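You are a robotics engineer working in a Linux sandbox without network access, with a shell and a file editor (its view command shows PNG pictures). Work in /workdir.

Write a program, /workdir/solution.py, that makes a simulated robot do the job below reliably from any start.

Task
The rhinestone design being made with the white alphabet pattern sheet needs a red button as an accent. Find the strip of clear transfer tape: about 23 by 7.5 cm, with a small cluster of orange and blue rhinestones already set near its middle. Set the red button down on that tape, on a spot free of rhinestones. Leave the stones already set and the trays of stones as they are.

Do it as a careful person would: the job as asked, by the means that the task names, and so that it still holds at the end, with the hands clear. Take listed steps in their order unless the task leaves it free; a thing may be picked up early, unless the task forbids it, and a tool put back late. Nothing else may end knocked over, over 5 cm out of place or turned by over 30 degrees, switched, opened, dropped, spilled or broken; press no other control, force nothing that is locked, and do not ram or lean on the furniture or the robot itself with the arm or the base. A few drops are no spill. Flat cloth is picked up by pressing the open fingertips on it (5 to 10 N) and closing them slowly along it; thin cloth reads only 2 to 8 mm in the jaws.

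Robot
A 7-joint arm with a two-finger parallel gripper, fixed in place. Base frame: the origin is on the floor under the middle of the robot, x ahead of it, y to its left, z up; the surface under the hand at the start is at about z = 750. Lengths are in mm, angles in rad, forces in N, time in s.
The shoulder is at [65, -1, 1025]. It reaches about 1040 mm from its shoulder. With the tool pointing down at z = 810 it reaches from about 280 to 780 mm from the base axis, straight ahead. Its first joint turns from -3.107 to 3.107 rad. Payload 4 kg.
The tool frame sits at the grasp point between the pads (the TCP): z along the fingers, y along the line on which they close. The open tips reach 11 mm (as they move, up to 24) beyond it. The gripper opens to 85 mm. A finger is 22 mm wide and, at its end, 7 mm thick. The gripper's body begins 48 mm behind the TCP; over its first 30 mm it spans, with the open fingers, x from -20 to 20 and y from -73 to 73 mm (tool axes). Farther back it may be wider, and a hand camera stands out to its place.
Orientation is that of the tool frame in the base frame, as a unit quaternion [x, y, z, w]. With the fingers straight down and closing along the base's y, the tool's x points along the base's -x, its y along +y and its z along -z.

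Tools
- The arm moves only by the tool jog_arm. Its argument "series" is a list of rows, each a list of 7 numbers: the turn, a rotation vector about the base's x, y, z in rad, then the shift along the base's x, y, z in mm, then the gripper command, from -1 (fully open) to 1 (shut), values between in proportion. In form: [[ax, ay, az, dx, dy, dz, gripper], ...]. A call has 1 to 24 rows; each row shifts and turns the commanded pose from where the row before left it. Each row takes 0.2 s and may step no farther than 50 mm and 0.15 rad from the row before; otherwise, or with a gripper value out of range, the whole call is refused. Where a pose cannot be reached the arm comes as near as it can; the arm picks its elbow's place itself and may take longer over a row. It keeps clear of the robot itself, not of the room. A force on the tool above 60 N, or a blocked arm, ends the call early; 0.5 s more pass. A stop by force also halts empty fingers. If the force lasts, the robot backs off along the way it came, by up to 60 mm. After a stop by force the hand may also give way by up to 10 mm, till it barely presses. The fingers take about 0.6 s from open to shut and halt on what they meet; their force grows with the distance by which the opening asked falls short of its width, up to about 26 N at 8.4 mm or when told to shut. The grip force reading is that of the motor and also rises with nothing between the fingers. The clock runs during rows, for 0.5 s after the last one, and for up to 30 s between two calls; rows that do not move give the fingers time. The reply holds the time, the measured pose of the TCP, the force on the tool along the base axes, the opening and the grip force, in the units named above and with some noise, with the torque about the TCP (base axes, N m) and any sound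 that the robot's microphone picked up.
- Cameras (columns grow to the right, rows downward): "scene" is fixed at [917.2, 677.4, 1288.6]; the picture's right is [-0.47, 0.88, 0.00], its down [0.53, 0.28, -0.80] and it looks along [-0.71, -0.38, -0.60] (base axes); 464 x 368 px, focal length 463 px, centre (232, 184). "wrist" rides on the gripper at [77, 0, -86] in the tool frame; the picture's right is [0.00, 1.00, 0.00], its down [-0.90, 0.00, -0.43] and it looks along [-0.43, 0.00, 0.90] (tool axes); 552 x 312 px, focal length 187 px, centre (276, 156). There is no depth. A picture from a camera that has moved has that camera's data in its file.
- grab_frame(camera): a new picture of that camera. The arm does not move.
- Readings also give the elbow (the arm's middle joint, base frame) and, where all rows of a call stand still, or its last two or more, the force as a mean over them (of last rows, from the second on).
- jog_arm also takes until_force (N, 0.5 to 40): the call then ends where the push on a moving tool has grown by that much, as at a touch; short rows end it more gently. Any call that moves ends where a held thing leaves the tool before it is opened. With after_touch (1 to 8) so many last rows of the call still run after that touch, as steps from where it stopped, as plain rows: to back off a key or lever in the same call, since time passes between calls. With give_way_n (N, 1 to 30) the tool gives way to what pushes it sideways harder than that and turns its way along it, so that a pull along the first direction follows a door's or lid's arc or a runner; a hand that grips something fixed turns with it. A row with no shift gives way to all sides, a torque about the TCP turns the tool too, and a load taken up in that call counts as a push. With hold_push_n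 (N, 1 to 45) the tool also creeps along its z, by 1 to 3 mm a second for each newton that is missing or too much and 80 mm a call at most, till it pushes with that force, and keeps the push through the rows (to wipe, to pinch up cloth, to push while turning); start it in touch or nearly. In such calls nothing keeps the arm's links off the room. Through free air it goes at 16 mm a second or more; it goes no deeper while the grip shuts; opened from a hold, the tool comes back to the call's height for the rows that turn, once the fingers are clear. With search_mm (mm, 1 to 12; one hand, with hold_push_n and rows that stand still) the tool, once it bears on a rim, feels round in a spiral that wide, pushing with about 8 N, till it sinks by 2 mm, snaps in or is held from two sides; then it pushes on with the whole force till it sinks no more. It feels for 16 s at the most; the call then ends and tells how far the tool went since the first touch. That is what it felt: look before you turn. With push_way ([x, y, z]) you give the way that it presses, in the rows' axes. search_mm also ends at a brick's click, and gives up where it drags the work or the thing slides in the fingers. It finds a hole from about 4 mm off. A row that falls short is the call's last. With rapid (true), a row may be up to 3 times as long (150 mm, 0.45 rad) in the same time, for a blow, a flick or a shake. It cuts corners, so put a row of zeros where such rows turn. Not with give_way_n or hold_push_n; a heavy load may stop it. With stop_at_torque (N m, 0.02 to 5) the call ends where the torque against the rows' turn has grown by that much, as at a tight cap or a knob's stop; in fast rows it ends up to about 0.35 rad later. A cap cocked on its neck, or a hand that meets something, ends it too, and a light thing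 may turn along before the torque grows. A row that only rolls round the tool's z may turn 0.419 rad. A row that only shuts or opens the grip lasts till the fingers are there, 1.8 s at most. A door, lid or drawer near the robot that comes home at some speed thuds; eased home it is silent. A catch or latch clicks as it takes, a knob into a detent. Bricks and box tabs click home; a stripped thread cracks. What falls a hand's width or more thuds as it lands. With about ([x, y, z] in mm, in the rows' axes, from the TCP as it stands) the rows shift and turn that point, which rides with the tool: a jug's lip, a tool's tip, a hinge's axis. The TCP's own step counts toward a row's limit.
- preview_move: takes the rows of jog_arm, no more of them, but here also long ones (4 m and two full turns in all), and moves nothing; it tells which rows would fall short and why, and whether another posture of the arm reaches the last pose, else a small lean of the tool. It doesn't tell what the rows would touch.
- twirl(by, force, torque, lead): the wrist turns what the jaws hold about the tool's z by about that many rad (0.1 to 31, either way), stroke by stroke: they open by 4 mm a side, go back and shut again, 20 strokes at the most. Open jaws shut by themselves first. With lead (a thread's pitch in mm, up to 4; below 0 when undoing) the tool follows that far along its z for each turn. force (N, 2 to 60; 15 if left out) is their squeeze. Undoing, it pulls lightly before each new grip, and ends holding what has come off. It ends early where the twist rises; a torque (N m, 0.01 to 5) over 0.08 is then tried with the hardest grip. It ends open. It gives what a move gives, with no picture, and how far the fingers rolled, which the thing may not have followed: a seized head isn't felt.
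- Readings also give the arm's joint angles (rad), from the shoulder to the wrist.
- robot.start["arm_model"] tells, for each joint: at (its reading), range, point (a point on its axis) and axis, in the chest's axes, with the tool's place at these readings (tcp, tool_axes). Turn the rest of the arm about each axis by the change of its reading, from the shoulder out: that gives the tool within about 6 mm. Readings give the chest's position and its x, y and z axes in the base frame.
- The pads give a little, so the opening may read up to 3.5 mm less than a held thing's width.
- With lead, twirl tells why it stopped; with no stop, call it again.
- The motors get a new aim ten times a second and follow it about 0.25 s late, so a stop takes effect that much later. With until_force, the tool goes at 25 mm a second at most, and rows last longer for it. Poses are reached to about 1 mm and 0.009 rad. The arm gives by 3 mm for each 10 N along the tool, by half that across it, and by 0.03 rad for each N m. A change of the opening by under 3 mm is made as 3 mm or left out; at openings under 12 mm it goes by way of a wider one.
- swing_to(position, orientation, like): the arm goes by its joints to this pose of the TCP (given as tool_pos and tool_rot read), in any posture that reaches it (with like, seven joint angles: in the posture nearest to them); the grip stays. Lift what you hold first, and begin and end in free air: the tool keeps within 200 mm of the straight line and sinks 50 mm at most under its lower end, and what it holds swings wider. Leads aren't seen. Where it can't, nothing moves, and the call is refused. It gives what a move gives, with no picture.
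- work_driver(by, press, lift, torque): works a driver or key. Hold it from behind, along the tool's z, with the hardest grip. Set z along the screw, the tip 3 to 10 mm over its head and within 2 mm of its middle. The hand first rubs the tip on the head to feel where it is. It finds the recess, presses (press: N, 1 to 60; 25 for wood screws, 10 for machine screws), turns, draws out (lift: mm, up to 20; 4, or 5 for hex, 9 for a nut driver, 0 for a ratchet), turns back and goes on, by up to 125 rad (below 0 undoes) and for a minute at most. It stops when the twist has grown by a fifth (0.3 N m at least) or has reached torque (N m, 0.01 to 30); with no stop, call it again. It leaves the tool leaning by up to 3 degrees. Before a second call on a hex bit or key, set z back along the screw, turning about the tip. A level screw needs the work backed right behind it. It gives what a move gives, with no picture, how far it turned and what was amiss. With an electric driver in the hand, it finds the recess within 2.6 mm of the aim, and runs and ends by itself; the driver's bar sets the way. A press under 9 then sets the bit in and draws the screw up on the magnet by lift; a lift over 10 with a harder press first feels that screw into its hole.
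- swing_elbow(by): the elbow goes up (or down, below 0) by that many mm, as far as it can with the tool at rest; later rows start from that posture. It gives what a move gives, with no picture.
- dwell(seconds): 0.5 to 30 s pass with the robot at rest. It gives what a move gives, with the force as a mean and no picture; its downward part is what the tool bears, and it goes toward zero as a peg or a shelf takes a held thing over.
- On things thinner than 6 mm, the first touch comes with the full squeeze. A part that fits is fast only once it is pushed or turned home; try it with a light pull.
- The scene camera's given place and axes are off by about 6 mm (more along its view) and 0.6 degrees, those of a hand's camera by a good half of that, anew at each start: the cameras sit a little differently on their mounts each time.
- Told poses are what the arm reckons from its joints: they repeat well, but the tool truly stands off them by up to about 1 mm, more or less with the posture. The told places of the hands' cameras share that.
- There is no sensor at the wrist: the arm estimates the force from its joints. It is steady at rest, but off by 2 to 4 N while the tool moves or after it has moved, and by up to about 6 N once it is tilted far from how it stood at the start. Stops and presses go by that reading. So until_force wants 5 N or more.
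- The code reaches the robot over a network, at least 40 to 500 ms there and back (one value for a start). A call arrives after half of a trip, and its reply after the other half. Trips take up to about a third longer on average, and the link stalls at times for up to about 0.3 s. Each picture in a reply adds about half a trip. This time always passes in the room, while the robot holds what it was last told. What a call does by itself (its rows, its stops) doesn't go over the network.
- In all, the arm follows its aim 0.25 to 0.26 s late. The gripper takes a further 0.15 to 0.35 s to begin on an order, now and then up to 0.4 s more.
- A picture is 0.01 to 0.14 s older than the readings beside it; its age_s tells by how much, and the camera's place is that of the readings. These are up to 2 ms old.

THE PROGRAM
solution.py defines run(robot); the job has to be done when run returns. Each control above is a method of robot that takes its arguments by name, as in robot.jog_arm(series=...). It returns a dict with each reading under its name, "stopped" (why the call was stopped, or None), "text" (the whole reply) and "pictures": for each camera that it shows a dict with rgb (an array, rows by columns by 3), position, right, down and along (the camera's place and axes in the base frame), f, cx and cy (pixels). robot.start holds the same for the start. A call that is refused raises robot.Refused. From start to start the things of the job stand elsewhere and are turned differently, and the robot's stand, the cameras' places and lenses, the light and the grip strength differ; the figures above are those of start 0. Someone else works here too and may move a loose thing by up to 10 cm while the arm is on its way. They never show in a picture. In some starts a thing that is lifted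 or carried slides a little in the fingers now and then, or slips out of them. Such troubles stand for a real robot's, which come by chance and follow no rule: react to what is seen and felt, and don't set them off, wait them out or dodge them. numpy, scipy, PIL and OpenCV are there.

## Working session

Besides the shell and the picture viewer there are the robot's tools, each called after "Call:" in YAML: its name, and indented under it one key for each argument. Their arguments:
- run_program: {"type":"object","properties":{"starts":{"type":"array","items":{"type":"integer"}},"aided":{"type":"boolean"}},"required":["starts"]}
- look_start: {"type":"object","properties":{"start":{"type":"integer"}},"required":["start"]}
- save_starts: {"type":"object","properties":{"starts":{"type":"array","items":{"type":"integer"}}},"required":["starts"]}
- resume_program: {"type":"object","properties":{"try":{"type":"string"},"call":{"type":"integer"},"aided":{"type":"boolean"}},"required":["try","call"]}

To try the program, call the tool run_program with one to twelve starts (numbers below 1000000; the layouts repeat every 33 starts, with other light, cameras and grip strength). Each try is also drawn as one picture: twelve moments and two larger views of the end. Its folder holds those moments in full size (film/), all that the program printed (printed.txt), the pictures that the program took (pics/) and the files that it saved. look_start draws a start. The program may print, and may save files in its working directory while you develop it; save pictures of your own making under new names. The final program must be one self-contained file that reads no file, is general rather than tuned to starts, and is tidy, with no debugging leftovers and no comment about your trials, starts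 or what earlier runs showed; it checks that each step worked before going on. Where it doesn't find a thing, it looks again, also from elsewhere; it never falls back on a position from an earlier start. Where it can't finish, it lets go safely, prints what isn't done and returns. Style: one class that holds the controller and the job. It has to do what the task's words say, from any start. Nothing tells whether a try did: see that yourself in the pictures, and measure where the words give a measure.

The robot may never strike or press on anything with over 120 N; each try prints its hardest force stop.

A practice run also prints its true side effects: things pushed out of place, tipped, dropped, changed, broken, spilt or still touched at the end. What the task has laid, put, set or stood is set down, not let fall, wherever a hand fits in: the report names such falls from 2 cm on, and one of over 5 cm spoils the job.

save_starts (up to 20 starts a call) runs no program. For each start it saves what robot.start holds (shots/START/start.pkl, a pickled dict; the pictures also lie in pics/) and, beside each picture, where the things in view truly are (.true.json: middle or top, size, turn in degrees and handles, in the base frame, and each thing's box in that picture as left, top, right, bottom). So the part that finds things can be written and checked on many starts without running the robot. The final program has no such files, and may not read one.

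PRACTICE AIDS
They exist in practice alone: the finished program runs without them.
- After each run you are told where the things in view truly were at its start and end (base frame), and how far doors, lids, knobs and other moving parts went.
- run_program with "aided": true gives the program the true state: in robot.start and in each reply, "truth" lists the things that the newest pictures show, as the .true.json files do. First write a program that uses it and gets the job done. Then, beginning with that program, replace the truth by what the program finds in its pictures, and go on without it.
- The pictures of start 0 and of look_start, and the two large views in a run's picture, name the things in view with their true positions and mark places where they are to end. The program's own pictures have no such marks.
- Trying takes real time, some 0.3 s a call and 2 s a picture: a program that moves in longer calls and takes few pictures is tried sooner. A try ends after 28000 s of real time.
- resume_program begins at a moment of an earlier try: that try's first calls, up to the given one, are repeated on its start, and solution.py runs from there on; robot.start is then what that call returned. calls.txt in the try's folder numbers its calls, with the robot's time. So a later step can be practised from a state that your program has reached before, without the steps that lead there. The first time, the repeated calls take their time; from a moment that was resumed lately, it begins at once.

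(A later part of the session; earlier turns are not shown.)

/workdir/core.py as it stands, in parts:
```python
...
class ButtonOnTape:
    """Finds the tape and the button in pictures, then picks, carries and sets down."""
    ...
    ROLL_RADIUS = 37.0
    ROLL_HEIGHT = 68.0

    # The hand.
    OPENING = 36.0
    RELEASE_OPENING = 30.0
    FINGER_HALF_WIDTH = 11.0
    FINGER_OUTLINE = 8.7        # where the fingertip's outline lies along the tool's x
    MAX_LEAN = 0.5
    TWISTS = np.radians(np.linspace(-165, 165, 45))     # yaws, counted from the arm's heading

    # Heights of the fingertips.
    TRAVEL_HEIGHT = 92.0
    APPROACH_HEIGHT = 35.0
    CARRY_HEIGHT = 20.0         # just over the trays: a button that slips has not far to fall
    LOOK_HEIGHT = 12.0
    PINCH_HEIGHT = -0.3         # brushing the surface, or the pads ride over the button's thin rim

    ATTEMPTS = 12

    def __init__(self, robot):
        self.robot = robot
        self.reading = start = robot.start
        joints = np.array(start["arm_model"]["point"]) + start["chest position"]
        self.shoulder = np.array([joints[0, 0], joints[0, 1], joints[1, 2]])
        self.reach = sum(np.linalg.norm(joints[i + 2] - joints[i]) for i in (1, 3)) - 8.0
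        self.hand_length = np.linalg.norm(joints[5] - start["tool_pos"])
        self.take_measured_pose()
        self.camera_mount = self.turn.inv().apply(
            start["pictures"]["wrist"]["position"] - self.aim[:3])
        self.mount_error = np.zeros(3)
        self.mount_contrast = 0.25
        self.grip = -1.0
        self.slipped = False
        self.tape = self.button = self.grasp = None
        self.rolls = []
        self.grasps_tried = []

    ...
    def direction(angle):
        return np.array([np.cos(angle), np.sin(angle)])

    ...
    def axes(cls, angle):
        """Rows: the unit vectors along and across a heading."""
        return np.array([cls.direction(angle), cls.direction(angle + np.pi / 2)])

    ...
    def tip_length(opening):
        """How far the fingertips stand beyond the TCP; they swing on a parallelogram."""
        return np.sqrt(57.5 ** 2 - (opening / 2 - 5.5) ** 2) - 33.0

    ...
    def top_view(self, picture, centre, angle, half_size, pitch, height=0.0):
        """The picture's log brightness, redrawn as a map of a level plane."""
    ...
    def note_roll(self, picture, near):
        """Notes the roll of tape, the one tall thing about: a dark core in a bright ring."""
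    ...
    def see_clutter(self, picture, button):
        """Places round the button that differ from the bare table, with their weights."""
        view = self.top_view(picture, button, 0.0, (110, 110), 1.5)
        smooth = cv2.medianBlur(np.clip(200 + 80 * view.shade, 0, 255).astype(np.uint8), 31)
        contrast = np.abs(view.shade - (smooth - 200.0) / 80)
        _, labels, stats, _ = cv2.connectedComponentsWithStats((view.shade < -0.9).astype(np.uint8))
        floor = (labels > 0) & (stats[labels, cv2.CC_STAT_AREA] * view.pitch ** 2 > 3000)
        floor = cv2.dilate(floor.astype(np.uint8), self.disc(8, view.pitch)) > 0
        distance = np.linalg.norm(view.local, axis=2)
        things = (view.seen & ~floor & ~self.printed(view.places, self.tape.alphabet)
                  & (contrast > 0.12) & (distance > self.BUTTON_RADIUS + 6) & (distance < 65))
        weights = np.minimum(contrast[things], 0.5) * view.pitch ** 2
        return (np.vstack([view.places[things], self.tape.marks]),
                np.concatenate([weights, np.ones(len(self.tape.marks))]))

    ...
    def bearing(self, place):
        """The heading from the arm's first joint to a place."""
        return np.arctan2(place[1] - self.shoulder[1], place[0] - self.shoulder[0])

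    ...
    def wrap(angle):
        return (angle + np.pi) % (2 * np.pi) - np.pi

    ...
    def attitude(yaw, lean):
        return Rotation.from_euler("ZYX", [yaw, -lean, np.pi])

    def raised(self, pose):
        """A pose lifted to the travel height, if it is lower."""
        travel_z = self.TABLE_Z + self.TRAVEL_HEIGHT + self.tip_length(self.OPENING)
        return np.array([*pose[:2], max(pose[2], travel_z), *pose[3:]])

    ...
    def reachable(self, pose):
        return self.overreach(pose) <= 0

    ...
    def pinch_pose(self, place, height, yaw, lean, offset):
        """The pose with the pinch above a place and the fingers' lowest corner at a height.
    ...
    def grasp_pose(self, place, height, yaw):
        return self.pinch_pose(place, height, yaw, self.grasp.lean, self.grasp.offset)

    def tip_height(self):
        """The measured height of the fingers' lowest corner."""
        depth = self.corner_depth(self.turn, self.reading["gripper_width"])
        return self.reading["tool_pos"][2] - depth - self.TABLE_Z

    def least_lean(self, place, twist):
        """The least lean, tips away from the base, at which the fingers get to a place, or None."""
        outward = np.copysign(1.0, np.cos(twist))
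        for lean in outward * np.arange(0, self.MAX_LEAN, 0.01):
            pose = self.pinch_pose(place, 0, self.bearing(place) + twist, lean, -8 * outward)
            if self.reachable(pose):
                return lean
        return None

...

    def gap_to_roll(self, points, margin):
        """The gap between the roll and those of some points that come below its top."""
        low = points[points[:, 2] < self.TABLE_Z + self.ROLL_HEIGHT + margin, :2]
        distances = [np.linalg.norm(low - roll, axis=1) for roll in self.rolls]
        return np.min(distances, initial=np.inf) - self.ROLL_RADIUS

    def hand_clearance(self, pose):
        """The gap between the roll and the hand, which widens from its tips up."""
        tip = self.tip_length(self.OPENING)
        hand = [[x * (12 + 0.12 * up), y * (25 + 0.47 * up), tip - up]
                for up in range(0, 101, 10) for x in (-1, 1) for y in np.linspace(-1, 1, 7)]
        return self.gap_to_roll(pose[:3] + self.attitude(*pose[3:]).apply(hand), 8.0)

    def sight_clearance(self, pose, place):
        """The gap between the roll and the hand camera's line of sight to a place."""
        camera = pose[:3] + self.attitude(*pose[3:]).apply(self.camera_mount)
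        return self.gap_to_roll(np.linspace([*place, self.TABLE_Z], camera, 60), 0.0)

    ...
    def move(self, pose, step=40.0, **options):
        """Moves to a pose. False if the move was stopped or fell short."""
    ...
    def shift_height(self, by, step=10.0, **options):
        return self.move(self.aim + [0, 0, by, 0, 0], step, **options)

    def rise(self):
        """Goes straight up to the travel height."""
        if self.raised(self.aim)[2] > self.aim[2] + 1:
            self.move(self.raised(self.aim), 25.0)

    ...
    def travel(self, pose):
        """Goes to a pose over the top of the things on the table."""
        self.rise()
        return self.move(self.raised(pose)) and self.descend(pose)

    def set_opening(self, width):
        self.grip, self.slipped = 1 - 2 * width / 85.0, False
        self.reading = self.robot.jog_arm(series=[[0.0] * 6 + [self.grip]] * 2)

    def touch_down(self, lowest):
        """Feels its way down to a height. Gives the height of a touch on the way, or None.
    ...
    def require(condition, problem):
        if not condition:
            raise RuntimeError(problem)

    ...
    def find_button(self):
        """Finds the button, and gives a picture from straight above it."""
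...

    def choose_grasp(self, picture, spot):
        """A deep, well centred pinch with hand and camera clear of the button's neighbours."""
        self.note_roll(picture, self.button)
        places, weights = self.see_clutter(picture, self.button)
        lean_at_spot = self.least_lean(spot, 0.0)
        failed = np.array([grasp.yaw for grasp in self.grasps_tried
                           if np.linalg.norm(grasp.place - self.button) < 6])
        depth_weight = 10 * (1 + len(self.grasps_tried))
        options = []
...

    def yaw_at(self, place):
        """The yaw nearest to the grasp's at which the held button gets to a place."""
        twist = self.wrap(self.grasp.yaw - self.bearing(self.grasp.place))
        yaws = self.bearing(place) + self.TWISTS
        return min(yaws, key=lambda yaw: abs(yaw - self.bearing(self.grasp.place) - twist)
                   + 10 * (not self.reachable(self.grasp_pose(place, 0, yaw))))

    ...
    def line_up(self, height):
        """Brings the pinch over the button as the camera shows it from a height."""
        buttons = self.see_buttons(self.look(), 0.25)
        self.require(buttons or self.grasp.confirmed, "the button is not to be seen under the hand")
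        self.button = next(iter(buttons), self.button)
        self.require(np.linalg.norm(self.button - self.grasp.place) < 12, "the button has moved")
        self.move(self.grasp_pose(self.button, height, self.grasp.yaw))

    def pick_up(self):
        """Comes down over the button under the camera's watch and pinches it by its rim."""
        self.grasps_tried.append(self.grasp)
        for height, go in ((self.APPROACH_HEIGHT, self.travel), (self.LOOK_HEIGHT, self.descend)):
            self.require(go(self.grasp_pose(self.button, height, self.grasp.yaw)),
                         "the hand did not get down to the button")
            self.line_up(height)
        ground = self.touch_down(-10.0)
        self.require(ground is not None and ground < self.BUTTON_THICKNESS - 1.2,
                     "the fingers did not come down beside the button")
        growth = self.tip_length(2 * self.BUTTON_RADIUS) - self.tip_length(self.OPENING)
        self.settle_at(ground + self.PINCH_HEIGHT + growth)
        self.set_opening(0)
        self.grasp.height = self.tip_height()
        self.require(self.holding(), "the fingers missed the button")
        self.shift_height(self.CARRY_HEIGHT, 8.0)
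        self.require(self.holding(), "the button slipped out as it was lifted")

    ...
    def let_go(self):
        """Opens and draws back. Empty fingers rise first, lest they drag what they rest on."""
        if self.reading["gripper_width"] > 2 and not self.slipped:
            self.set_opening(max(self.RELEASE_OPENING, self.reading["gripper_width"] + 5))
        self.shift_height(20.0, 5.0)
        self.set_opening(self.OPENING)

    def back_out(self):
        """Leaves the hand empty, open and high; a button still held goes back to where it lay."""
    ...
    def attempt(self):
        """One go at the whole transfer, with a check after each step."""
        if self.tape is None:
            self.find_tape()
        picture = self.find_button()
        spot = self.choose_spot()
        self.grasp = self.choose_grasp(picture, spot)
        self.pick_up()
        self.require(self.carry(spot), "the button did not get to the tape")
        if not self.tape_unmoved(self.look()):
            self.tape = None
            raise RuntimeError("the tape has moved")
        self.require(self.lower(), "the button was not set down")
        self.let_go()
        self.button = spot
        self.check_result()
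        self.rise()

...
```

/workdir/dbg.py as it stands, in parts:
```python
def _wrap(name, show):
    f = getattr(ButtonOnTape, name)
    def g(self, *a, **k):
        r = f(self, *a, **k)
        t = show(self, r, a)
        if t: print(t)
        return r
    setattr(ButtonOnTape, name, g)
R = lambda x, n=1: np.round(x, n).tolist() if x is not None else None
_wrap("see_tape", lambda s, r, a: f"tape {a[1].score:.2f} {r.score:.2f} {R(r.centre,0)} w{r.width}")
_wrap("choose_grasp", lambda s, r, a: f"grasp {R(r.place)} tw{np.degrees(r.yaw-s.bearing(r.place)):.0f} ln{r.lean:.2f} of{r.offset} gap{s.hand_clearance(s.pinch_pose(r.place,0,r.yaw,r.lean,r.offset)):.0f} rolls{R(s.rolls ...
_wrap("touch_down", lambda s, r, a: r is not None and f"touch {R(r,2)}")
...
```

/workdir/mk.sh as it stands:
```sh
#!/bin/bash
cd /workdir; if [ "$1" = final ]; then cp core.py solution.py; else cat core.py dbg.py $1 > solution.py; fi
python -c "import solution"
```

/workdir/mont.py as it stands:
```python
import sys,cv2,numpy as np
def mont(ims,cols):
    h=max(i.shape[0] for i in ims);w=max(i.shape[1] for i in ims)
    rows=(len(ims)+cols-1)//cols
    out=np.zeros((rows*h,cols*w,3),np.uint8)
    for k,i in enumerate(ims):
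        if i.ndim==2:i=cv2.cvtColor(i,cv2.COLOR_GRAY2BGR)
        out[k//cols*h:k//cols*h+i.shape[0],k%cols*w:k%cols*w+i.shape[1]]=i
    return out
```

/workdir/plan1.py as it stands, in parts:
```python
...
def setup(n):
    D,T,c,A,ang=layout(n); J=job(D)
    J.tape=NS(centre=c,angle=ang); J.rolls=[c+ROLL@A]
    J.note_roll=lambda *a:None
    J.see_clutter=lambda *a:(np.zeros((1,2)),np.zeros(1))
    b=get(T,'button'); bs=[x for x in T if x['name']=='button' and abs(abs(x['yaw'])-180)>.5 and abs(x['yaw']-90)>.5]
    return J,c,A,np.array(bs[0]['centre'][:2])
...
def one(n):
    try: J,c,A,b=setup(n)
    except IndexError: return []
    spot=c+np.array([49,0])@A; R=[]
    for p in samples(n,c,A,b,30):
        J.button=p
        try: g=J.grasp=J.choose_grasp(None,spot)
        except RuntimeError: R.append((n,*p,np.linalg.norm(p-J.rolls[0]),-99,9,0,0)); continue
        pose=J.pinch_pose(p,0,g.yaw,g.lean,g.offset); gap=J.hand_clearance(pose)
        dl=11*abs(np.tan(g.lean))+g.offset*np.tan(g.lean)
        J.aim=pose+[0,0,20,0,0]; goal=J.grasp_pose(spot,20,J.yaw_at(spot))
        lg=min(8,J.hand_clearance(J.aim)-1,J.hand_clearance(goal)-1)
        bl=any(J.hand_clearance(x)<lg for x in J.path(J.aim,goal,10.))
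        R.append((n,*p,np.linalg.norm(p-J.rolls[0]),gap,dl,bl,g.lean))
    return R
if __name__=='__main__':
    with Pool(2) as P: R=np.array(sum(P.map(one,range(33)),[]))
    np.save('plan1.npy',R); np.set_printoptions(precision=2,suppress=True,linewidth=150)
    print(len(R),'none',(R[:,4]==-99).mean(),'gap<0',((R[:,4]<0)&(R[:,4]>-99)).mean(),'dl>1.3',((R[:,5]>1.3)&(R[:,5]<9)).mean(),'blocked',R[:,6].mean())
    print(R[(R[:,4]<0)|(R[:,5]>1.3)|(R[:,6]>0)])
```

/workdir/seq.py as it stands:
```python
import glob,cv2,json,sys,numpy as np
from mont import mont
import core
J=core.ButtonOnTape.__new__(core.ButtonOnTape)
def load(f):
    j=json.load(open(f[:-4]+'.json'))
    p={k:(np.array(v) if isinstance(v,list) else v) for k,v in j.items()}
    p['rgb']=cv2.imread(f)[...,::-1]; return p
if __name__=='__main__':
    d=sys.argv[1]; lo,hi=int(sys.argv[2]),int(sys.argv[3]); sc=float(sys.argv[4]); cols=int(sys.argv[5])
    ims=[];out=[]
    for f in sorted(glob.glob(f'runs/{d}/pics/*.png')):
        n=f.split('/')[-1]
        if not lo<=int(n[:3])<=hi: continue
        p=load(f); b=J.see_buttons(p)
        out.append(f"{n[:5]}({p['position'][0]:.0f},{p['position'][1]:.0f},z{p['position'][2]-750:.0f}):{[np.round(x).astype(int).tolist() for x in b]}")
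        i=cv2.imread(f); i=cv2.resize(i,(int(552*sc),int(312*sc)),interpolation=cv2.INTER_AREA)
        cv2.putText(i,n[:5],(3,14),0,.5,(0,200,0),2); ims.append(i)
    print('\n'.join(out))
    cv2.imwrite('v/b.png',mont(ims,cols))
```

```bash
cd /workdir && cp core.py core_v5.py && python - <<'E'
s=open('core.py').read()
def rep(a,b):
    global s
    assert s.count(a)==1,(s.count(a),a); s=s.replace(a,b)
rep('''    MAX_LEAN = 0.5
''','''    CORNER_OFFSET = 9.5         # where a leaning fingertip pinches, from the middle of its edge
    MAX_LEAN = 0.5              # for the sake of reach
    CLEARING_LEANS = (0.15, 0.3, 0.45, 0.6, 0.75)       # to keep the hand's body off a neighbour
''')
rep('''            pose = self.pinch_pose(place, 0, self.bearing(place) + twist, lean, -8 * outward)
            if self.reachable(pose):
''','''            offset = -outward * self.CORNER_OFFSET
            if self.reachable(self.pinch_pose(place, 0, self.bearing(place) + twist, lean, offset)):
''')
rep('''        """The gap between the roll and the hand, which widens from its tips up."""
        tip = self.tip_length(self.OPENING)
        hand = [[x * (12 + 0.12 * up), y * (25 + 0.47 * up), tip - up]
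                for up in range(0, 101, 10) for x in (-1, 1) for y in np.linspace(-1, 1, 7)]
        return self.gap_to_roll(pose[:3] + self.attitude(*pose[3:]).apply(hand), 8.0)
''','''        """The gap between the roll and the hand."""
        return self.gap_to_roll(pose[:3] + self.attitude(*pose[3:]).apply(self.hand_outline), 8.0)
''')
rep('''        self.mount_error = np.zeros(3)
''','''        self.hand_outline = self.outline_hand()
        self.mount_error = np.zeros(3)
''')
rep('''    def gap_to_roll(self, points, margin):''','''    def outline_hand(self):
        """Points on the hand, which widens from its tips up, and on its camera, in tool axes."""
        tip, stations = self.tip_length(self.OPENING), [0, 100, 110, 170]
        points = [[x * np.interp(up, stations, [12, 24, 40, 48]),
                   y * np.interp(up, stations, [25, 72, 60, 48]), tip - up]
                  for up in range(0, 171, 10) for x in (-1, 1) for y in np.linspace(-1, 1, 7)]
        return np.vstack([points, self.camera_mount + list(product((-15, 15), (-40, 0, 40), [12]))])

    def gap_to_roll(self, points, margin):''')
a=s.index('    def choose_grasp'); b=s.index('    def yaw_at')
s=s[:a]+'''    def possible_pinches(self, spot):
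        """Yaws, leans and offsets that reach button and spot and get down to the button's rim."""
        lean_at_spot = self.least_lean(spot, 0.0)
        for twist in self.TWISTS:
            yaw, least = self.bearing(self.button) + twist, self.least_lean(self.button, twist)
            leans = [lean for lean in self.CLEARING_LEANS if lean > lean_at_spot]
            if least is not None:
                leans.append(np.copysign(max(abs(least), lean_at_spot), least))
            for lean, offset in product(leans, self.CORNER_OFFSET * np.linspace(-1, 1, 5)):
                edge_height = self.CORNER_OFFSET * abs(np.tan(lean)) + offset * np.tan(lean)
                if edge_height < 0.5 and self.reachable(self.pinch_pose(self.button, 0, yaw, lean, offset)):
                    yield yaw, lean, offset

    def choose_grasp(self, picture, spot):
        """An upright, centred pinch, as far as hand and camera keep clear of the neighbours."""
        self.note_roll(picture, self.button)
        places, weights = self.see_clutter(picture, self.button)
        failed = np.array([grasp.yaw for grasp in self.grasps_tried
                           if np.linalg.norm(grasp.place - self.button) < 6])
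        options = []
        for yaw, lean, offset in self.possible_pinches(spot):
            pose = self.pinch_pose(self.button, 0, yaw, lean, offset)
            gap = self.hand_clearance(pose)
            sight = self.sight_clearance(pose + [0, 0, self.LOOK_HEIGHT, 0, 0], self.button)
            outside = np.abs((places - self.button) @ self.axes(yaw).T + [offset, 0]) - [13, 30]
            crowding = weights @ np.exp(-np.linalg.norm(np.maximum(outside, 0), axis=1) / 4)
            cost = (0.3 * (yaw - self.bearing(self.button)) ** 2 + 5 * lean ** 2 + 0.02 * offset ** 2
                    + 0.5 * crowding + 0.02 * max(20 - gap, 0) ** 2 + 0.5 * max(4 - gap, 0) ** 2
                    + 0.06 * max(16 - sight, 0) ** 2
                    + 4 * np.exp(-(self.wrap(failed - yaw) / 0.3) ** 2).sum())
            if gap > -8:
                options.append((cost, yaw, lean, offset))
        self.require(options, "the button lies where the hand cannot take it")
        _, yaw, lean, offset = min(options)
        return SimpleNamespace(place=self.button, yaw=yaw, lean=lean, offset=offset, height=0.0,
                               confirmed=len(failed) > 1)

'''+s[b:]
open('core.py','w').write(s)
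s=open('plan1.py').read()
s=s.replace("dl=11*abs(np.tan(g.lean))+g.offset*np.tan(g.lean)","dl=np.degrees(g.yaw-J.bearing(p))")
s=s.replace(",'dl>1.3',((R[:,5]>1.3)&(R[:,5]<9)).mean()",",'lean>.4',(abs(R[:,7])>.4).mean(),'near',(R[:,3]<66).mean()").replace("(R[:,4]<0)|(R[:,5]>1.3)|(R[:,6]>0)","(R[:,4]<8)|(R[:,6]>0)")
open('plan1.py','w').write(s)
E
time python plan1.py
```

```text
960 none 0.003125 gap<0 0.003125 lean>.4 0.014583333333333334 near 0.04375 blocked 0.004166666666666667
[[   0.    652.75  428.38   54.05   -0.18  -75.      0.      0.75]
 [   0.    672.34  439.68   56.12  -99.      9.      0.      0.  ]
 [   0.    687.14  438.23   53.27  -99.      9.      0.      0.  ]
 [   1.    522.71  489.39   55.76    7.89   52.5     0.      0.  ]
 [   3.    444.16  298.34   54.88    6.9  -165.      0.     -0.  ]
 [   9.    607.1   480.99   53.79   -3.94  -75.      0.      0.75]
 [  10.    686.55  547.99   63.01  -99.      9.      0.      0.  ]
 [  13.    656.84  433.89   58.36    5.65   22.5     1.      0.75]
 [  13.    635.29  461.36   55.05    2.32  -15.      0.      0.75]
 [  13.    641.26  450.85   55.49    2.76    0.      0.      0.75]
 [  13.    624.26  492.92   61.25    6.56  -45.      0.      0.6 ]
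 [  15.    440.44  353.76   54.42    6.63  165.      0.     -0.  ]
 [  15.    442.22  346.73   57.4     7.91  165.      0.     -0.  ]
 [  17.    606.76  284.07   55.38    7.52  -90.      1.      0.  ]
 [  17.    536.89  360.45   54.43    6.74  105.      0.     -0.  ]
 [  21.    580.8   378.32   54.61    6.86  142.5     0.     -0.  ]
 [  21.    651.42  445.08   62.28    5.66   30.      1.      0.13]
 [  21.    580.12  378.79   55.23    7.45  142.5     0.     -0.  ]
 [  21.    654.65  444.23   62.4     4.95   30.      1.      0.14]
 [  27.    576.24  541.41   57.08   -3.49   45.      0.      0.19]
 [  27.    569.91  552.09   68.77    6.6    45.      0.      0.2 ]
 [  31.    651.15  489.87   64.47    3.57  -67.5     0.      0.75]]
real	0m37.302s
user	1m9.934s
sys	0m0.084s
```

```bash
cd /workdir && python - <<'E'
from plan1 import *
for n,p in ((0,[690,450]),(0,[672,440]),(0,[687,438]),(10,[686.5,548]),(9,[607,481]),(27,[576,541]),(0,[652.7,428.4])):
    J,c,A,b=setup(n); p=np.array(p,float); s=''
    for l in (0.15,0.3,0.45,0.6,0.75,0.9,1.0,1.1):
        best=(-99,0)
        for tw in J.TWISTS:
            pose=J.pinch_pose(p,0,J.bearing(p)+tw,l,-9.5)
            if J.reachable(pose): best=max(best,(J.hand_clearance(pose),np.degrees(tw)))
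        low=(pose[:3]+J.attitude(*pose[3:]).apply(J.hand_outline))[14*3:,2].min()-750
        s+=f" | l{l} g{best[0]:.0f} tw{best[1]:.0f}"+(f" low{low:.0f}" if n==10 else "")
    print(n,p,s)
E
```

```text
0 [690. 450.]  | l0.15 g-99 tw0 | l0.3 g-7 tw45 | l0.45 g-14 tw-60 | l0.6 g-8 tw-60 | l0.75 g-2 tw-68 | l0.9 g-0 tw-68 | l1.0 g1 tw-68 | l1.1 g2 tw-68
0 [672. 440.]  | l0.15 g-99 tw0 | l0.3 g-15 tw60 | l0.45 g-12 tw-68 | l0.6 g-10 tw-68 | l0.75 g-9 tw-68 | l0.9 g-6 tw-68 | l1.0 g-5 tw-68 | l1.1 g-3 tw-68
0 [687. 438.]  | l0.15 g-99 tw0 | l0.3 g-18 tw45 | l0.45 g-22 tw-60 | l0.6 g-16 tw-68 | l0.75 g-14 tw-68 | l0.9 g-12 tw-68 | l1.0 g-11 tw-68 | l1.1 g-10 tw-68
10 [686.5 548. ]  | l0.15 g-99 tw0 low29 | l0.3 g-99 tw0 low27 | l0.45 g-24 tw-22 low25 | l0.6 g-21 tw-45 low22 | l0.75 g-11 tw-53 low19 | l0.9 g-7 tw-53 low15 | l1.0 g-6 tw-53 low12 | l1.1 g-4 tw-53 low10
9 [607. 481.]  | l0.15 g-8 tw60 | l0.3 g-9 tw-75 | l0.45 g-7 tw-75 | l0.6 g-6 tw-75 | l0.75 g-4 tw-75 | l0.9 g-1 tw-75 | l1.0 g0 tw-75 | l1.1 g2 tw-75
27 [576. 541.]  | l0.15 g-8 tw22 | l0.3 g-15 tw45 | l0.45 g-16 tw-68 | l0.6 g-12 tw-68 | l0.75 g-10 tw-75 | l0.9 g-8 tw-75 | l1.0 g-7 tw-75 | l1.1 g-7 tw-68
0 [652.7 428.4]  | l0.15 g-10 tw60 | l0.3 g-5 tw-75 | l0.45 g-4 tw-75 | l0.6 g-2 tw-75 | l0.75 g-0 tw-75 | l0.9 g2 tw-75 | l1.0 g4 tw-75 | l1.1 g6 tw-75
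```

```bash
cd /workdir && sed -n 10,20p runs/018_start990/calls.txt; cat > res.py <<'E'


def run(robot):
    st = dict(robot.start)
    if "arm_model" not in st or len(st.get("pictures", {})) < 2:
        print("keys", "arm_model" in st, list(st.get("pictures", {})))
    st.update(robot.dwell(seconds=0.5))
    st["pictures"] = {c: robot.grab_frame(camera=c)["pictures"][c] for c in ("scene", "wrist")}
    robot.start = st
    J = ButtonOnTape(robot)
    print("geom", J.shoulder.round(), round(J.reach), round(J.hand_length), J.camera_mount.round())
    J.run()
E
./mk.sh res.py
```

```text
10 20.8 s jog_arm
11 20.9 s grab_frame
12 22.0 s jog_arm
13 23.7 s jog_arm
14 23.8 s grab_frame
15 25.5 s jog_arm
16 29.3 s jog_arm
17 29.4 s grab_frame
18 31.1 s jog_arm
19 31.2 s grab_frame
20 32.5 s jog_arm
```

Call:
resume_program:
  try: "018_start990"
  call: 17

```text
start 990: the program ran to its end; ended at 87 s after 52 calls; force stops 0; side effects: none; picture: runs/020_start990/film.png
truly, at the start (base frame, mm): button middle [604.0, 414.0, 752.0], turned -63.0 degrees; transfer tape middle [341.0, 488.0, 750.0], its own corners [[455.0, 518.0, 750.0], [229.0, 525.0, 750.0], [227.0, 457.0, 750.0], [453.0, 450.0, 750.0]], 100% lying open; wax picker middle [443.0, 399.0, 753.0], turned 131.0 degrees; roll of transfer tape middle [685.0, 385.0, 784.0], turned 180.0 degrees; pattern sheet middle [350.0, 500.0, 750.0], its own corners [[503.0, 598.0, 750.0], [207.0, 612.0, 750.0], [197.0, 402.0, 750.0], [494.0, 388.0, 750.0]], 100% lying open; pot lid middle [763.0, 368.0, 772.0], turned 180.0 degrees; pot lid middle [763.0, 435.0, 772.0], turned 180.0 degrees; pink sorting tray middle [696.0, 497.0, 755.0], turned -85.0 degrees; tray of blue stones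 middle [353.0, 591.0, 756.0], turned 89.0 degrees; pot lid middle [827.0, 370.0, 772.0], turned 180.0 degrees; tray of green stones middle [198.0, 505.0, 755.0], turned 67.0 degrees
truly, at the end (base frame, mm): button middle [714.0, 439.0, 752.0], turned -80.0 degrees; transfer tape middle [341.0, 488.0, 750.0], its own corners [[455.0, 518.0, 750.0], [229.0, 525.0, 750.0], [227.0, 457.0, 750.0], [453.0, 450.0, 750.0]], 100% lying open; roll of transfer tape middle [686.0, 381.0, 784.0], turned 179.0 degrees; pot lid middle [763.0, 435.0, 772.0], turned 180.0 degrees; pot lid middle [763.0, 368.0, 772.0], turned 180.0 degrees; pink sorting tray middle [696.0, 500.0, 755.0], turned -65.0 degrees; pot lid middle [824.0, 437.0, 772.0], turned 180.0 degrees; pot lid middle [827.0, 370.0, 772.0], turned 180.0 degrees; pot lid middle [893.0, 438.0, 772.0], turned 180.0 degrees; pot lid middle [894.0, 366.0, 772.0], turned 180.0 degrees; violet stone pot middle [893.0, 438.0, 761.0], turned 180.0 degrees; wax picker middle [443.0, 399.0, 753.0], turned 131.0 degrees; stone brush middle [670.0, 672.0, 755.0], turned -88.0 degrees; button middle [560.0, 652.0, 752.0], turned 180.0 degrees; pot lid middle [961.0, 366.0, 772.0], turned 180.0 degrees; jet stone pot middle [961.0, 366.0, 761.0], turned 180.0 degrees
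truly, parts that move: tweezer leg turns from 0 (shut) to 4 (open) degrees: -0 at the start, -0 to -0 on the way, -0 at the end
keys True ['wrist']
geom [  60.    0. 1025.] 727 409 [ 76.  -1. -87.]
tape 0.76 0.61 [342.0, 487.0] w68.25
dark 0.38 n88
grasp [690.2, 448.7] tw-60 ln0.75 of-9.5 gap-5 rolls[[688.0, 385.0]] mc0.62
touch 2.02
settle 2.83 -0.11 w36.5 fz1.0
Attempt 1 failed: the fingers missed the button.
Attempt 2 failed: the button lies where the hand cannot take it.
Attempt 3 failed: the button lies where the hand cannot take it.
Attempt 4 failed: the button lies where the hand cannot take it.
Attempt 5 failed: the button lies where the hand cannot take it.
Attempt 6 failed: the button lies where the hand cannot take it.
Attempt 7 failed: the button lies where the hand cannot take it.
Attempt 8 failed: the button lies where the hand cannot take it.
Attempt 9 failed: the button lies where the hand cannot take it.
Attempt 10 failed: the button lies where the hand cannot take it.
Attempt 11 failed: the button lies where the hand cannot take it.
Attempt 12 failed: the button lies where the hand cannot take it.
Not done: the red button has not been set on a free spot of the tape.
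```

```bash
cd /workdir && ls runs/020_start990/pics | grep png | tr '\n' ' '; python seq.py 020_start990 30 60 1.0 3; python -c "
import pickle;D=pickle.load(open('shots/0/start.pkl','rb'));print(D['arm_model']['tcp'],D['chest position'],D['tool_pos'],D['chest axes'])"
```

```text
022_wrist.png 024_scene.png 025_wrist.png 027_scene.png 031_wrist.png 034_wrist.png 038_wrist.png 042_wrist.png 061_wrist.png 063_wrist.png 065_wrist.png 067_wrist.png 070_wrist.png 072_wrist.png 074_wrist.png 076_wrist.png 079_wrist.png 081_wrist.png 083_wrist.png 031_w(349,511,z180):[]
034_w(697,452,z295):[[691, 445]]
038_w(679,453,z174):[[688, 447]]
042_w(679,454,z151):[[688, 447]]
[110.9, 446.0, -17.8] [0.0, -0.0, 1024.9] [111.1, 446.1, 1007.0] [[1.0, -0.0004, 0.0], [0.0004, 1.0, 0.0], [0.0, 0.0, 1.0]]
```

View /workdir/v/b.png

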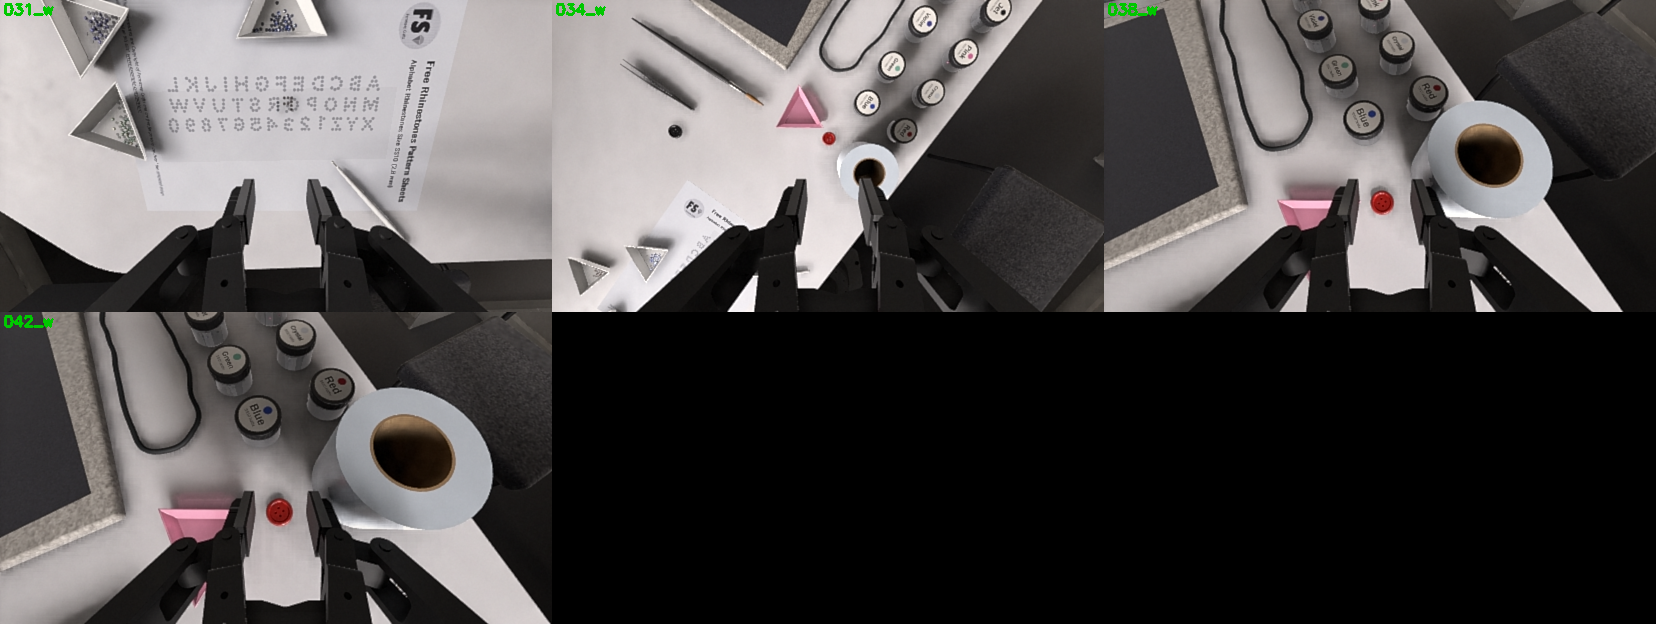

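```bash
cd /workdir && python - <<'E'
s=open('core.py').read()
def rep(a,b):
    global s
    assert s.count(a)==1,(s.count(a),a); s=s.replace(a,b)
rep('''        joints = np.array(start["arm_model"]["point"]) + start["chest position"]
        self.shoulder = np.array([joints[0, 0], joints[0, 1], joints[1, 2]])
''','''        joints = np.array(start["arm_model"]["point"])
        self.shoulder = np.array([*joints[0, :2], joints[1, 2]]) + start["chest position"]
''')
rep('''joints[5] - start["tool_pos"])''','''joints[5] - start["arm_model"]["tcp"])''')
rep('''        self.hand_outline = self.outline_hand()
''','''        self.outlines = {opening: self.outline_hand(opening) for opening in (0, self.OPENING)}
''')
a=s.index('    def outline_hand'); b=s.index('    def gap_to_roll')
s=s[:a]+'''    def outline_hand(self, opening):
        """Points on the hand, which widens from its tips up, and on its camera, in tool axes."""
        stations = [0, 41, 100, 110, 170]
        half_depths = [12, 15, 24, 40, 48]
        half_widths = [opening / 2 + 7, opening / 2 + 30, opening / 9 + 65, 60, 48]
        points = [[x * np.interp(up, stations, half_depths), y * np.interp(up, stations, half_widths),
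                   self.tip_length(opening) - up]
                  for up in range(0, 171, 10) for x in (-1, 1) for y in np.linspace(-1, 1, 7)]
        return np.vstack([points, self.camera_mount + list(product((-15, 15), (-40, 0, 40), [12]))])

'''+s[b:]
rep('''    def hand_clearance(self, pose):
        """The gap between the roll and the hand."""
        return self.gap_to_roll(pose[:3] + self.attitude(*pose[3:]).apply(self.hand_outline), 8.0)
''','''    def hand_clearance(self, pose, opening=OPENING):
        """The gap between the roll and the hand."""
        outline = pose[:3] + self.attitude(*pose[3:]).apply(self.outlines[opening])
        return self.gap_to_roll(outline, 8.0)
''')
rep('''        view = self.top_view(picture, button, 0.0, (110, 110), 1.5)
        smooth = cv2.medianBlur(np.clip(200 + 80 * view.shade, 0, 255).astype(np.uint8), 31)
        contrast = np.abs(view.shade - (smooth - 200.0) / 80)
''','''        contrast = 0.0
        for colour in np.dsplit(picture["rgb"], 3):
            view = self.top_view({**picture, "rgb": colour}, button, 0.0, (110, 110), 1.5)
            smooth = cv2.medianBlur(np.clip(200 + 80 * view.shade, 0, 255).astype(np.uint8), 31)
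            contrast = np.maximum(contrast, np.abs(view.shade - (smooth - 200.0) / 80))
''')
rep('''        """An upright, centred pinch, as far as hand and camera keep clear of the neighbours."""
''','''        """The most upright, centred pinch that keeps clear of the neighbours, or None."""
''')
rep('''                    + 0.5 * crowding + 0.02 * max(20 - gap, 0) ** 2 + 0.5 * max(4 - gap, 0) ** 2
                    + 0.06 * max(16 - sight, 0) ** 2
''','''                    + 0.5 * crowding + 0.02 * max(20 - gap, 0) ** 2 + 0.06 * max(16 - sight, 0) ** 2
''')
rep('''            if gap > -8:
                options.append((cost, yaw, lean, offset))
        self.require(options, "the button lies where the hand cannot take it")
        _, yaw, lean, offset = min(options)
        return SimpleNamespace(place=self.button, yaw=yaw, lean=lean, offset=offset, height=0.0,
                               confirmed=len(failed) > 1)
''','''            if gap > 4:
                options.append(SimpleNamespace(cost=cost, place=self.button, yaw=yaw, lean=lean,
                                               offset=offset, confirmed=len(failed) > 1))
        return min(options, key=lambda grasp: grasp.cost, default=None)

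    def choose_slide(self, picture, spot):
        """A free way out for a button beside the roll, and a hold on its top for shut fingertips."""
        self.require(self.rolls, "the button is out of reach")
        roll = min(self.rolls, key=lambda roll: np.linalg.norm(roll - self.button))
        places, weights = self.see_clutter(picture, self.button)

        def trouble(track):
            from_roll = np.linalg.norm(track - roll, axis=1)
            in_the_way = cKDTree(track).query(places)[0] < self.BUTTON_RADIUS + 4
            return (0.2 * weights @ in_the_way + 0.3 * np.linalg.norm(track[-1] - spot)
                    - 0.3 * from_roll[-1] + 5 * (from_roll[0] - from_roll.min()))

        track = min((np.linspace(self.button, self.button + 55 * self.direction(heading), 7)
                     for heading in np.radians(np.arange(0, 360, 15))), key=trouble)
        aside = 6 * (self.button - roll) / np.linalg.norm(self.button - roll)
        options = []
        for yaw, lean, offset in self.possible_pinches(spot):
            poses = [self.pinch_pose(place + aside, self.BUTTON_THICKNESS, yaw, lean, offset)
                     for place in track[::2]]
            gap = min(self.hand_clearance(pose, 0) for pose in poses)
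            sight = self.sight_clearance(poses[0] + [0, 0, self.SLIDE_LOOK_HEIGHT, 0, 0], self.button)
            cost = (0.3 * (yaw - self.bearing(self.button)) ** 2 + 5 * lean ** 2
                    + 0.1 * max(15 - gap, 0) ** 2 + 0.06 * max(16 - sight, 0) ** 2)
            if gap > -6 and all(map(self.reachable, poses)):
                options.append(SimpleNamespace(cost=cost, place=self.button, yaw=yaw, lean=lean,
                                               offset=offset, confirmed=False, aside=aside,
                                               shift=track[-1] - track[0]))
        self.require(options, "the button lies where the hand cannot get at it")
        return min(options, key=lambda slide: slide.cost)
''')
rep('''    APPROACH_HEIGHT = 35.0
''','''    SLIDE_LOOK_HEIGHT = 55.0
    APPROACH_HEIGHT = 35.0
''')
rep('''    def pick_up(self):''','''    def slide_out(self):
        """Slides a cornered button into the open, with the shut fingertips pressed on its top."""
        slide = self.grasp
        self.require(self.travel(self.grasp_pose(self.button, self.SLIDE_LOOK_HEIGHT, slide.yaw)),
                     "the hand did not get over the button")
        self.line_up(self.SLIDE_LOOK_HEIGHT)
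        self.set_opening(0)
        self.move(self.grasp_pose(self.button + slide.aside, self.SLIDE_LOOK_HEIGHT, slide.yaw))
        self.require(self.shift_height(self.LOOK_HEIGHT - self.tip_height(), until_force=10),
                     "the hand did not get down to the button")
        top = self.touch_down(0.0)
        self.require(top is not None and abs(top - self.BUTTON_THICKNESS) < 2.5,
                     "the fingertips did not come down on the button")
        self.move(self.aim + [*slide.shift, 0, 0, 0], 5.0)
        self.button = self.button + slide.shift
        self.let_go()

    def pick_up(self):''')
rep('''        self.shift_height(20.0, 5.0)
        self.set_opening(self.OPENING)
''','''        self.shift_height(20.0, 5.0)
        self.rise()
        self.set_opening(self.OPENING)
''')
rep('''        self.grasp = self.choose_grasp(picture, spot)
        self.pick_up()
''','''        self.grasp = self.choose_grasp(picture, spot)
        if self.grasp is None:
            self.grasp = self.choose_slide(picture, spot)
            self.slide_out()
            self.grasp = self.choose_grasp(self.find_button(), spot)
            self.require(self.grasp, "the button is still cornered")
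        self.pick_up()
''')
open('core.py','w').write(s)
s=open('dbg.py').read()
s=s.replace('_wrap("choose_grasp", lambda s, r, a: f"grasp','_wrap("choose_grasp", lambda s, r, a: r and f"grasp c{r.cost:.0f}')
s+='''_wrap("choose_slide", lambda s, r, a: f"slide {R(r.place)} by {R(r.shift,0)} c{r.cost:.0f} tw{np.degrees(r.yaw-s.bearing(r.place)):.0f} ln{r.lean:.2f} of{r.offset} gap{s.hand_clearance(s.pinch_pose(r.place+r.aside,4,r.yaw,r.lean,r.offset),0):.0f} rolls{R(s.rolls,0)}")
_lg = ButtonOnTape.let_go
def _let_go(s):
    if s.reading["gripper_width"] < 2: print("f", s.reading["ft_force"], f"h{s.tip_height():.1f}")
    _lg(s)
ButtonOnTape.let_go = _let_go
'''
open('dbg.py','w').write(s)
s=open('plan1.py').read()
a=s.index("        try: g=J.grasp"); b=s.index("        pose=J.pinch_pose(p,0")
s=s[:a]+'''        g=J.grasp=J.choose_grasp(None,spot)
        if g is None:
            try:
                g=J.choose_slide(None,spot); gap=J.hand_clearance(J.pinch_pose(p+g.aside,4,g.yaw,g.lean,g.offset),0)
                J.button=p+g.shift; g2=J.choose_grasp(None,spot)
                print('slide',n,p.round(),round(np.linalg.norm(p-J.rolls[0])),g.shift.round(),'gap',round(gap),'tw',round(np.degrees(g.yaw-J.bearing(p))),'lean',round(g.lean,2),'then',g2 and (round(g2.cost),round(g2.lean,2)))
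                R.append((n,*p,np.linalg.norm(p-J.rolls[0]),50,0,0,0))
            except RuntimeError: R.append((n,*p,np.linalg.norm(p-J.rolls[0]),-99,9,0,0))
            continue
'''+s[b:]
s=s.replace("(R[:,4]<8)|(R[:,6]>0)","(R[:,4]<0)|(R[:,6]>0)")
open('plan1.py','w').write(s)
E
time python plan1.py; ./mk.sh res.py
```

```text
slide 0 [653. 428.] 54 [-48.  28.] gap 7 tw -38 lean 0.75 then (0, np.float64(0.03))
slide 0 [672. 440.] 56 [-48.  28.] gap 9 tw -68 lean 0.75 then (2, np.float64(0.12))
slide 0 [687. 438.] 53 [-48.  28.] gap 5 tw -68 lean 0.75 then (2, np.float64(0.19))
slide 27 [576. 541.] 57 [-48.  28.] gap 9 tw -68 lean 0.75 then (2, np.float64(0.12))
slide 9 [607. 481.] 54 [-48.  28.] gap 7 tw -53 lean 0.75 then (0, np.float64(0.04))
slide 10 [687. 548.] 63 [-48.  28.] gap -1 tw -45 lean 0.75 then (3, 0.45)
slide 13 [635. 461.] 55 [-53.  14.] gap 8 tw 38 lean 0.75 then (0, np.float64(0.02))
slide 13 [641. 451.] 55 [-53.  14.] gap 8 tw -45 lean 0.75 then (0, np.float64(0.01))
slide 31 [651. 490.] 64 [-48.  27.] gap 13 tw -60 lean 0.45 then (2, 0.15)
960 none 0.0 gap<0 0.0 lean>.4 0.008333333333333333 near 0.04375 blocked 0.0020833333333333333
[[ 13.   656.84 433.89  58.36   5.65  22.5    1.     0.75]
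 [ 17.   606.76 284.07  55.38   8.5  -90.     1.     0.  ]]
real	0m36.163s
user	1m8.056s
sys	0m0.079s
```

Call:
resume_program:
  try: "018_start990"
  call: 17

```text
start 990: the program ran to its end; ended at 316 s after 166 calls; force stops 0; side effects: none; picture: runs/021_start990/film.png
truly, at the start (base frame, mm): button middle [604.0, 414.0, 752.0], turned -63.0 degrees; transfer tape middle [341.0, 488.0, 750.0], its own corners [[455.0, 518.0, 750.0], [229.0, 525.0, 750.0], [227.0, 457.0, 750.0], [453.0, 450.0, 750.0]], 100% lying open; wax picker middle [443.0, 399.0, 753.0], turned 131.0 degrees; roll of transfer tape middle [685.0, 385.0, 784.0], turned 180.0 degrees; pattern sheet middle [350.0, 500.0, 750.0], its own corners [[503.0, 598.0, 750.0], [207.0, 612.0, 750.0], [197.0, 402.0, 750.0], [494.0, 388.0, 750.0]], 100% lying open; pot lid middle [763.0, 368.0, 772.0], turned 180.0 degrees; pot lid middle [763.0, 435.0, 772.0], turned 180.0 degrees; pink sorting tray middle [696.0, 497.0, 755.0], turned -85.0 degrees; tray of blue stones middle [353.0, 591.0, 756.0], turned 89.0 degrees; pot lid middle [827.0, 370.0, 772.0], turned 180.0 degrees; tray of green stones middle [198.0, 505.0, 755.0], turned 67.0 degrees
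truly, at the end (base frame, mm): button middle [688.0, 445.0, 752.0], turned -56.0 degrees; transfer tape middle [341.0, 488.0, 750.0], its own corners [[455.0, 518.0, 750.0], [229.0, 525.0, 750.0], [227.0, 457.0, 750.0], [453.0, 450.0, 750.0]], 100% lying open; roll of transfer tape middle [685.0, 380.0, 784.0], turned -179.0 degrees; pink sorting tray middle [696.0, 497.0, 755.0], turned -85.0 degrees; pot lid middle [763.0, 435.0, 772.0], turned 180.0 degrees; blue stone pot middle [763.0, 435.0, 761.0], turned 180.0 degrees; pot lid middle [763.0, 368.0, 772.0], turned 180.0 degrees; pot lid middle [824.0, 437.0, 772.0], turned 180.0 degrees; pot lid middle [827.0, 370.0, 772.0], turned 180.0 degrees; pot lid middle [893.0, 438.0, 772.0], turned 180.0 degrees; violet stone pot middle [893.0, 438.0, 761.0], turned 180.0 degrees; pot lid middle [894.0, 366.0, 772.0], turned 180.0 degrees; wax picker middle [443.0, 399.0, 753.0], turned 131.0 degrees; pot lid middle [961.0, 432.0, 772.0], turned 180.0 degrees; pot lid middle [961.0, 366.0, 772.0], turned 180.0 degrees; black patch middle [878.0, 670.0, 762.0], its own corners [[995.0, 765.0, 762.0], [746.0, 743.0, 762.0], [761.0, 574.0, 762.0], [1010.0, 596.0, 762.0]], 100% lying open
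truly, parts that move: tweezer leg turns from 0 (shut) to 4 (open) degrees: -0 at the start, -0 to -0 on the way, -0 at the end
keys True ['wrist']
geom [  60.    0. 1025.] 727 310 [ 76.  -1. -86.]
tape 0.76 0.61 [342.0, 487.0] w68.25
dark 0.35 n88
slide [690.5, 448.6] by [-48.0, 28.0] c4 tw-68 ln0.75 of-9.5 gap13 rolls[[687.0, 387.0]]
Attempt 1 failed: the fingertips did not come down on the button.
f [0.9, -2.1, 6.6] h3.3
slide [690.0, 448.6] by [-48.0, 28.0] c4 tw-68 ln0.75 of-9.5 gap13 rolls[[686.0, 387.0]]
Attempt 2 failed: the fingertips did not come down on the button.
f [1.2, -1.3, 6.0] h3.2
slide [690.1, 449.1] by [-48.0, 28.0] c4 tw-68 ln0.75 of-9.5 gap13 rolls[[686.0, 387.0]]
Attempt 3 failed: the fingertips did not come down on the button.
f [2.1, 1.3, 6.3] h3.1
slide [690.1, 448.1] by [-48.0, 28.0] c4 tw-68 ln0.75 of-9.5 gap13 rolls[[686.0, 386.0]]
Attempt 4 failed: the fingertips did not come down on the button.
f [1.3, -0.2, 6.6] h3.2
slide [690.1, 447.5] by [-48.0, 28.0] c4 tw-68 ln0.75 of-9.5 gap13 rolls[[686.0, 385.0]]
Attempt 5 failed: the fingertips did not come down on the button.
f [1.1, -0.7, 5.8] h3.2
slide [690.1, 446.1] by [-48.0, 28.0] c5 tw-68 ln0.75 of-9.5 gap11 rolls[[686.0, 386.0]]
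Attempt 6 failed: the fingertips did not come down on the button.
f [2.5, 0.5, 6.1] h3.4
slide [690.0, 445.6] by [-48.0, 28.0] c4 tw-68 ln0.75 of-9.5 gap13 rolls[[686.0, 384.0]]
Attempt 7 failed: the fingertips did not come down on the button.
f [1.4, 0.3, 6.1] h3.2
slide [689.6, 445.0] by [-48.0, 28.0] c5 tw-68 ln0.75 of-9.5 gap11 rolls[[686.0, 385.0]]
Attempt 8 failed: the fingertips did not come down on the button.
f [1.9, 1.1, 5.3] h3.4
slide [688.9, 444.9] by [-48.0, 28.0] c4 tw-68 ln0.75 of-9.5 gap13 rolls[[685.0, 383.0]]
Attempt 9 failed: the fingertips did not come down on the button.
f [1.7, 1.1, 6.0] h3.3
slide [688.9, 444.8] by [-48.0, 28.0] c4 tw-68 ln0.75 of-9.5 gap13 rolls[[685.0, 383.0]]
Attempt 10 failed: the fingertips did not come down on the button.
f [1.4, 0.0, 4.4] h3.3
slide [689.2, 444.6] by [-48.0, 28.0] c4 tw-68 ln0.75 of-9.5 gap13 rolls[[685.0, 383.0]]
Attempt 11 failed: the fingertips did not come down on the button.
f [1.2, 0.3, 6.4] h3.2
slide [688.3, 444.0] by [-48.0, 28.0] c3 tw-68 ln0.75 of-9.5 gap14 rolls[[686.0, 382.0]]
Attempt 12 failed: the fingertips did not come down on the button.
f [0.8, -1.0, 6.3] h3.2
Not done: the red button has not been set on a free spot of the tape.
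```

```bash
cd /workdir && python - <<'E'
s=open('core.py').read()
def rep(a,b):
    global s
    assert s.count(a)==1,(s.count(a),a); s=s.replace(a,b)
rep("    SLIDE_LOOK_HEIGHT = 55.0\n","")
rep("self.sight_clearance(poses[0] + [0, 0, self.SLIDE_LOOK_HEIGHT, 0, 0], self.button)","self.sight_clearance(self.raised(poses[0]), self.button)")
s=s.replace("self.SLIDE_LOOK_HEIGHT","self.TRAVEL_HEIGHT")
rep("top = self.touch_down(0.0)","top = self.touch_down(-10.0)")
open('core.py','w').write(s)
E
./mk.sh res.py
```

```text
(no output)
```

Call:
resume_program:
  try: "018_start990"
  call: 17

```text
start 990: the program ran to its end; ended at 113 s after 53 calls; force stops 0; side effects: none; picture: runs/022_start990/film.png
truly, at the start (base frame, mm): button middle [604.0, 414.0, 752.0], turned -63.0 degrees; transfer tape middle [341.0, 488.0, 750.0], its own corners [[455.0, 518.0, 750.0], [229.0, 525.0, 750.0], [227.0, 457.0, 750.0], [453.0, 450.0, 750.0]], 100% lying open; wax picker middle [443.0, 399.0, 753.0], turned 131.0 degrees; roll of transfer tape middle [685.0, 385.0, 784.0], turned 180.0 degrees; pattern sheet middle [350.0, 500.0, 750.0], its own corners [[503.0, 598.0, 750.0], [207.0, 612.0, 750.0], [197.0, 402.0, 750.0], [494.0, 388.0, 750.0]], 100% lying open; pot lid middle [763.0, 368.0, 772.0], turned 180.0 degrees; pot lid middle [763.0, 435.0, 772.0], turned 180.0 degrees; pink sorting tray middle [696.0, 497.0, 755.0], turned -85.0 degrees; tray of blue stones middle [353.0, 591.0, 756.0], turned 89.0 degrees; pot lid middle [827.0, 370.0, 772.0], turned 180.0 degrees; tray of green stones middle [198.0, 505.0, 755.0], turned 67.0 degrees
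truly, at the end (base frame, mm): button middle [390.0, 487.0, 752.0], turned -54.0 degrees; transfer tape middle [341.0, 488.0, 750.0], its own corners [[455.0, 518.0, 750.0], [229.0, 525.0, 750.0], [227.0, 457.0, 750.0], [453.0, 450.0, 750.0]], 100% lying open; pattern sheet middle [350.0, 500.0, 750.0], its own corners [[503.0, 598.0, 750.0], [207.0, 612.0, 750.0], [197.0, 402.0, 750.0], [494.0, 388.0, 750.0]], 100% lying open; wax picker middle [443.0, 399.0, 753.0], turned 131.0 degrees; tray of blue stones middle [353.0, 591.0, 756.0], turned 89.0 degrees; tray of green stones middle [198.0, 505.0, 755.0], turned 67.0 degrees; tray of purple stones middle [188.0, 586.0, 755.0], turned 131.0 degrees; tray of orange stones middle [276.0, 642.0, 755.0], turned -46.0 degrees; roll of transfer tape middle [685.0, 385.0, 784.0], turned 180.0 degrees; pink sorting tray middle [696.0, 497.0, 755.0], turned -85.0 degrees; pot lid middle [763.0, 435.0, 772.0], turned 180.0 degrees; pot lid middle [763.0, 368.0, 772.0], turned 180.0 degrees
truly, parts that move: tweezer leg turns from 0 (shut) to 4 (open) degrees: -0 at the start, -0 to -0 on the way, -0 at the end
keys True ['wrist']
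geom [  60.    0. 1025.] 727 310 [ 76.  -1. -86.]
tape 0.76 0.61 [343.0, 487.0] w68.25
dark 0.35 n88
slide [690.1, 448.8] by [-48.0, 28.0] c4 tw-68 ln0.75 of-9.5 gap13 rolls[[686.0, 387.0]]
touch 3.37
f [3.5, -1.1, 2.9] h3.3
grasp c5 [644.2, 476.2] tw-15 ln0.16 of-9.5 gap9 rolls[[684.0, 384.0]] mc0.62
touch -0.09
settle 0.72 -0.01 w35.9 fz0.6
dark 1.00 n88
settle 1.51 0.00 w21.7 fz1.2
dark 0.33 n88
end [-47.9, -0.6] [390.5, 486.7]
Done: the red button lies on the tape, clear of the rhinestones.
```

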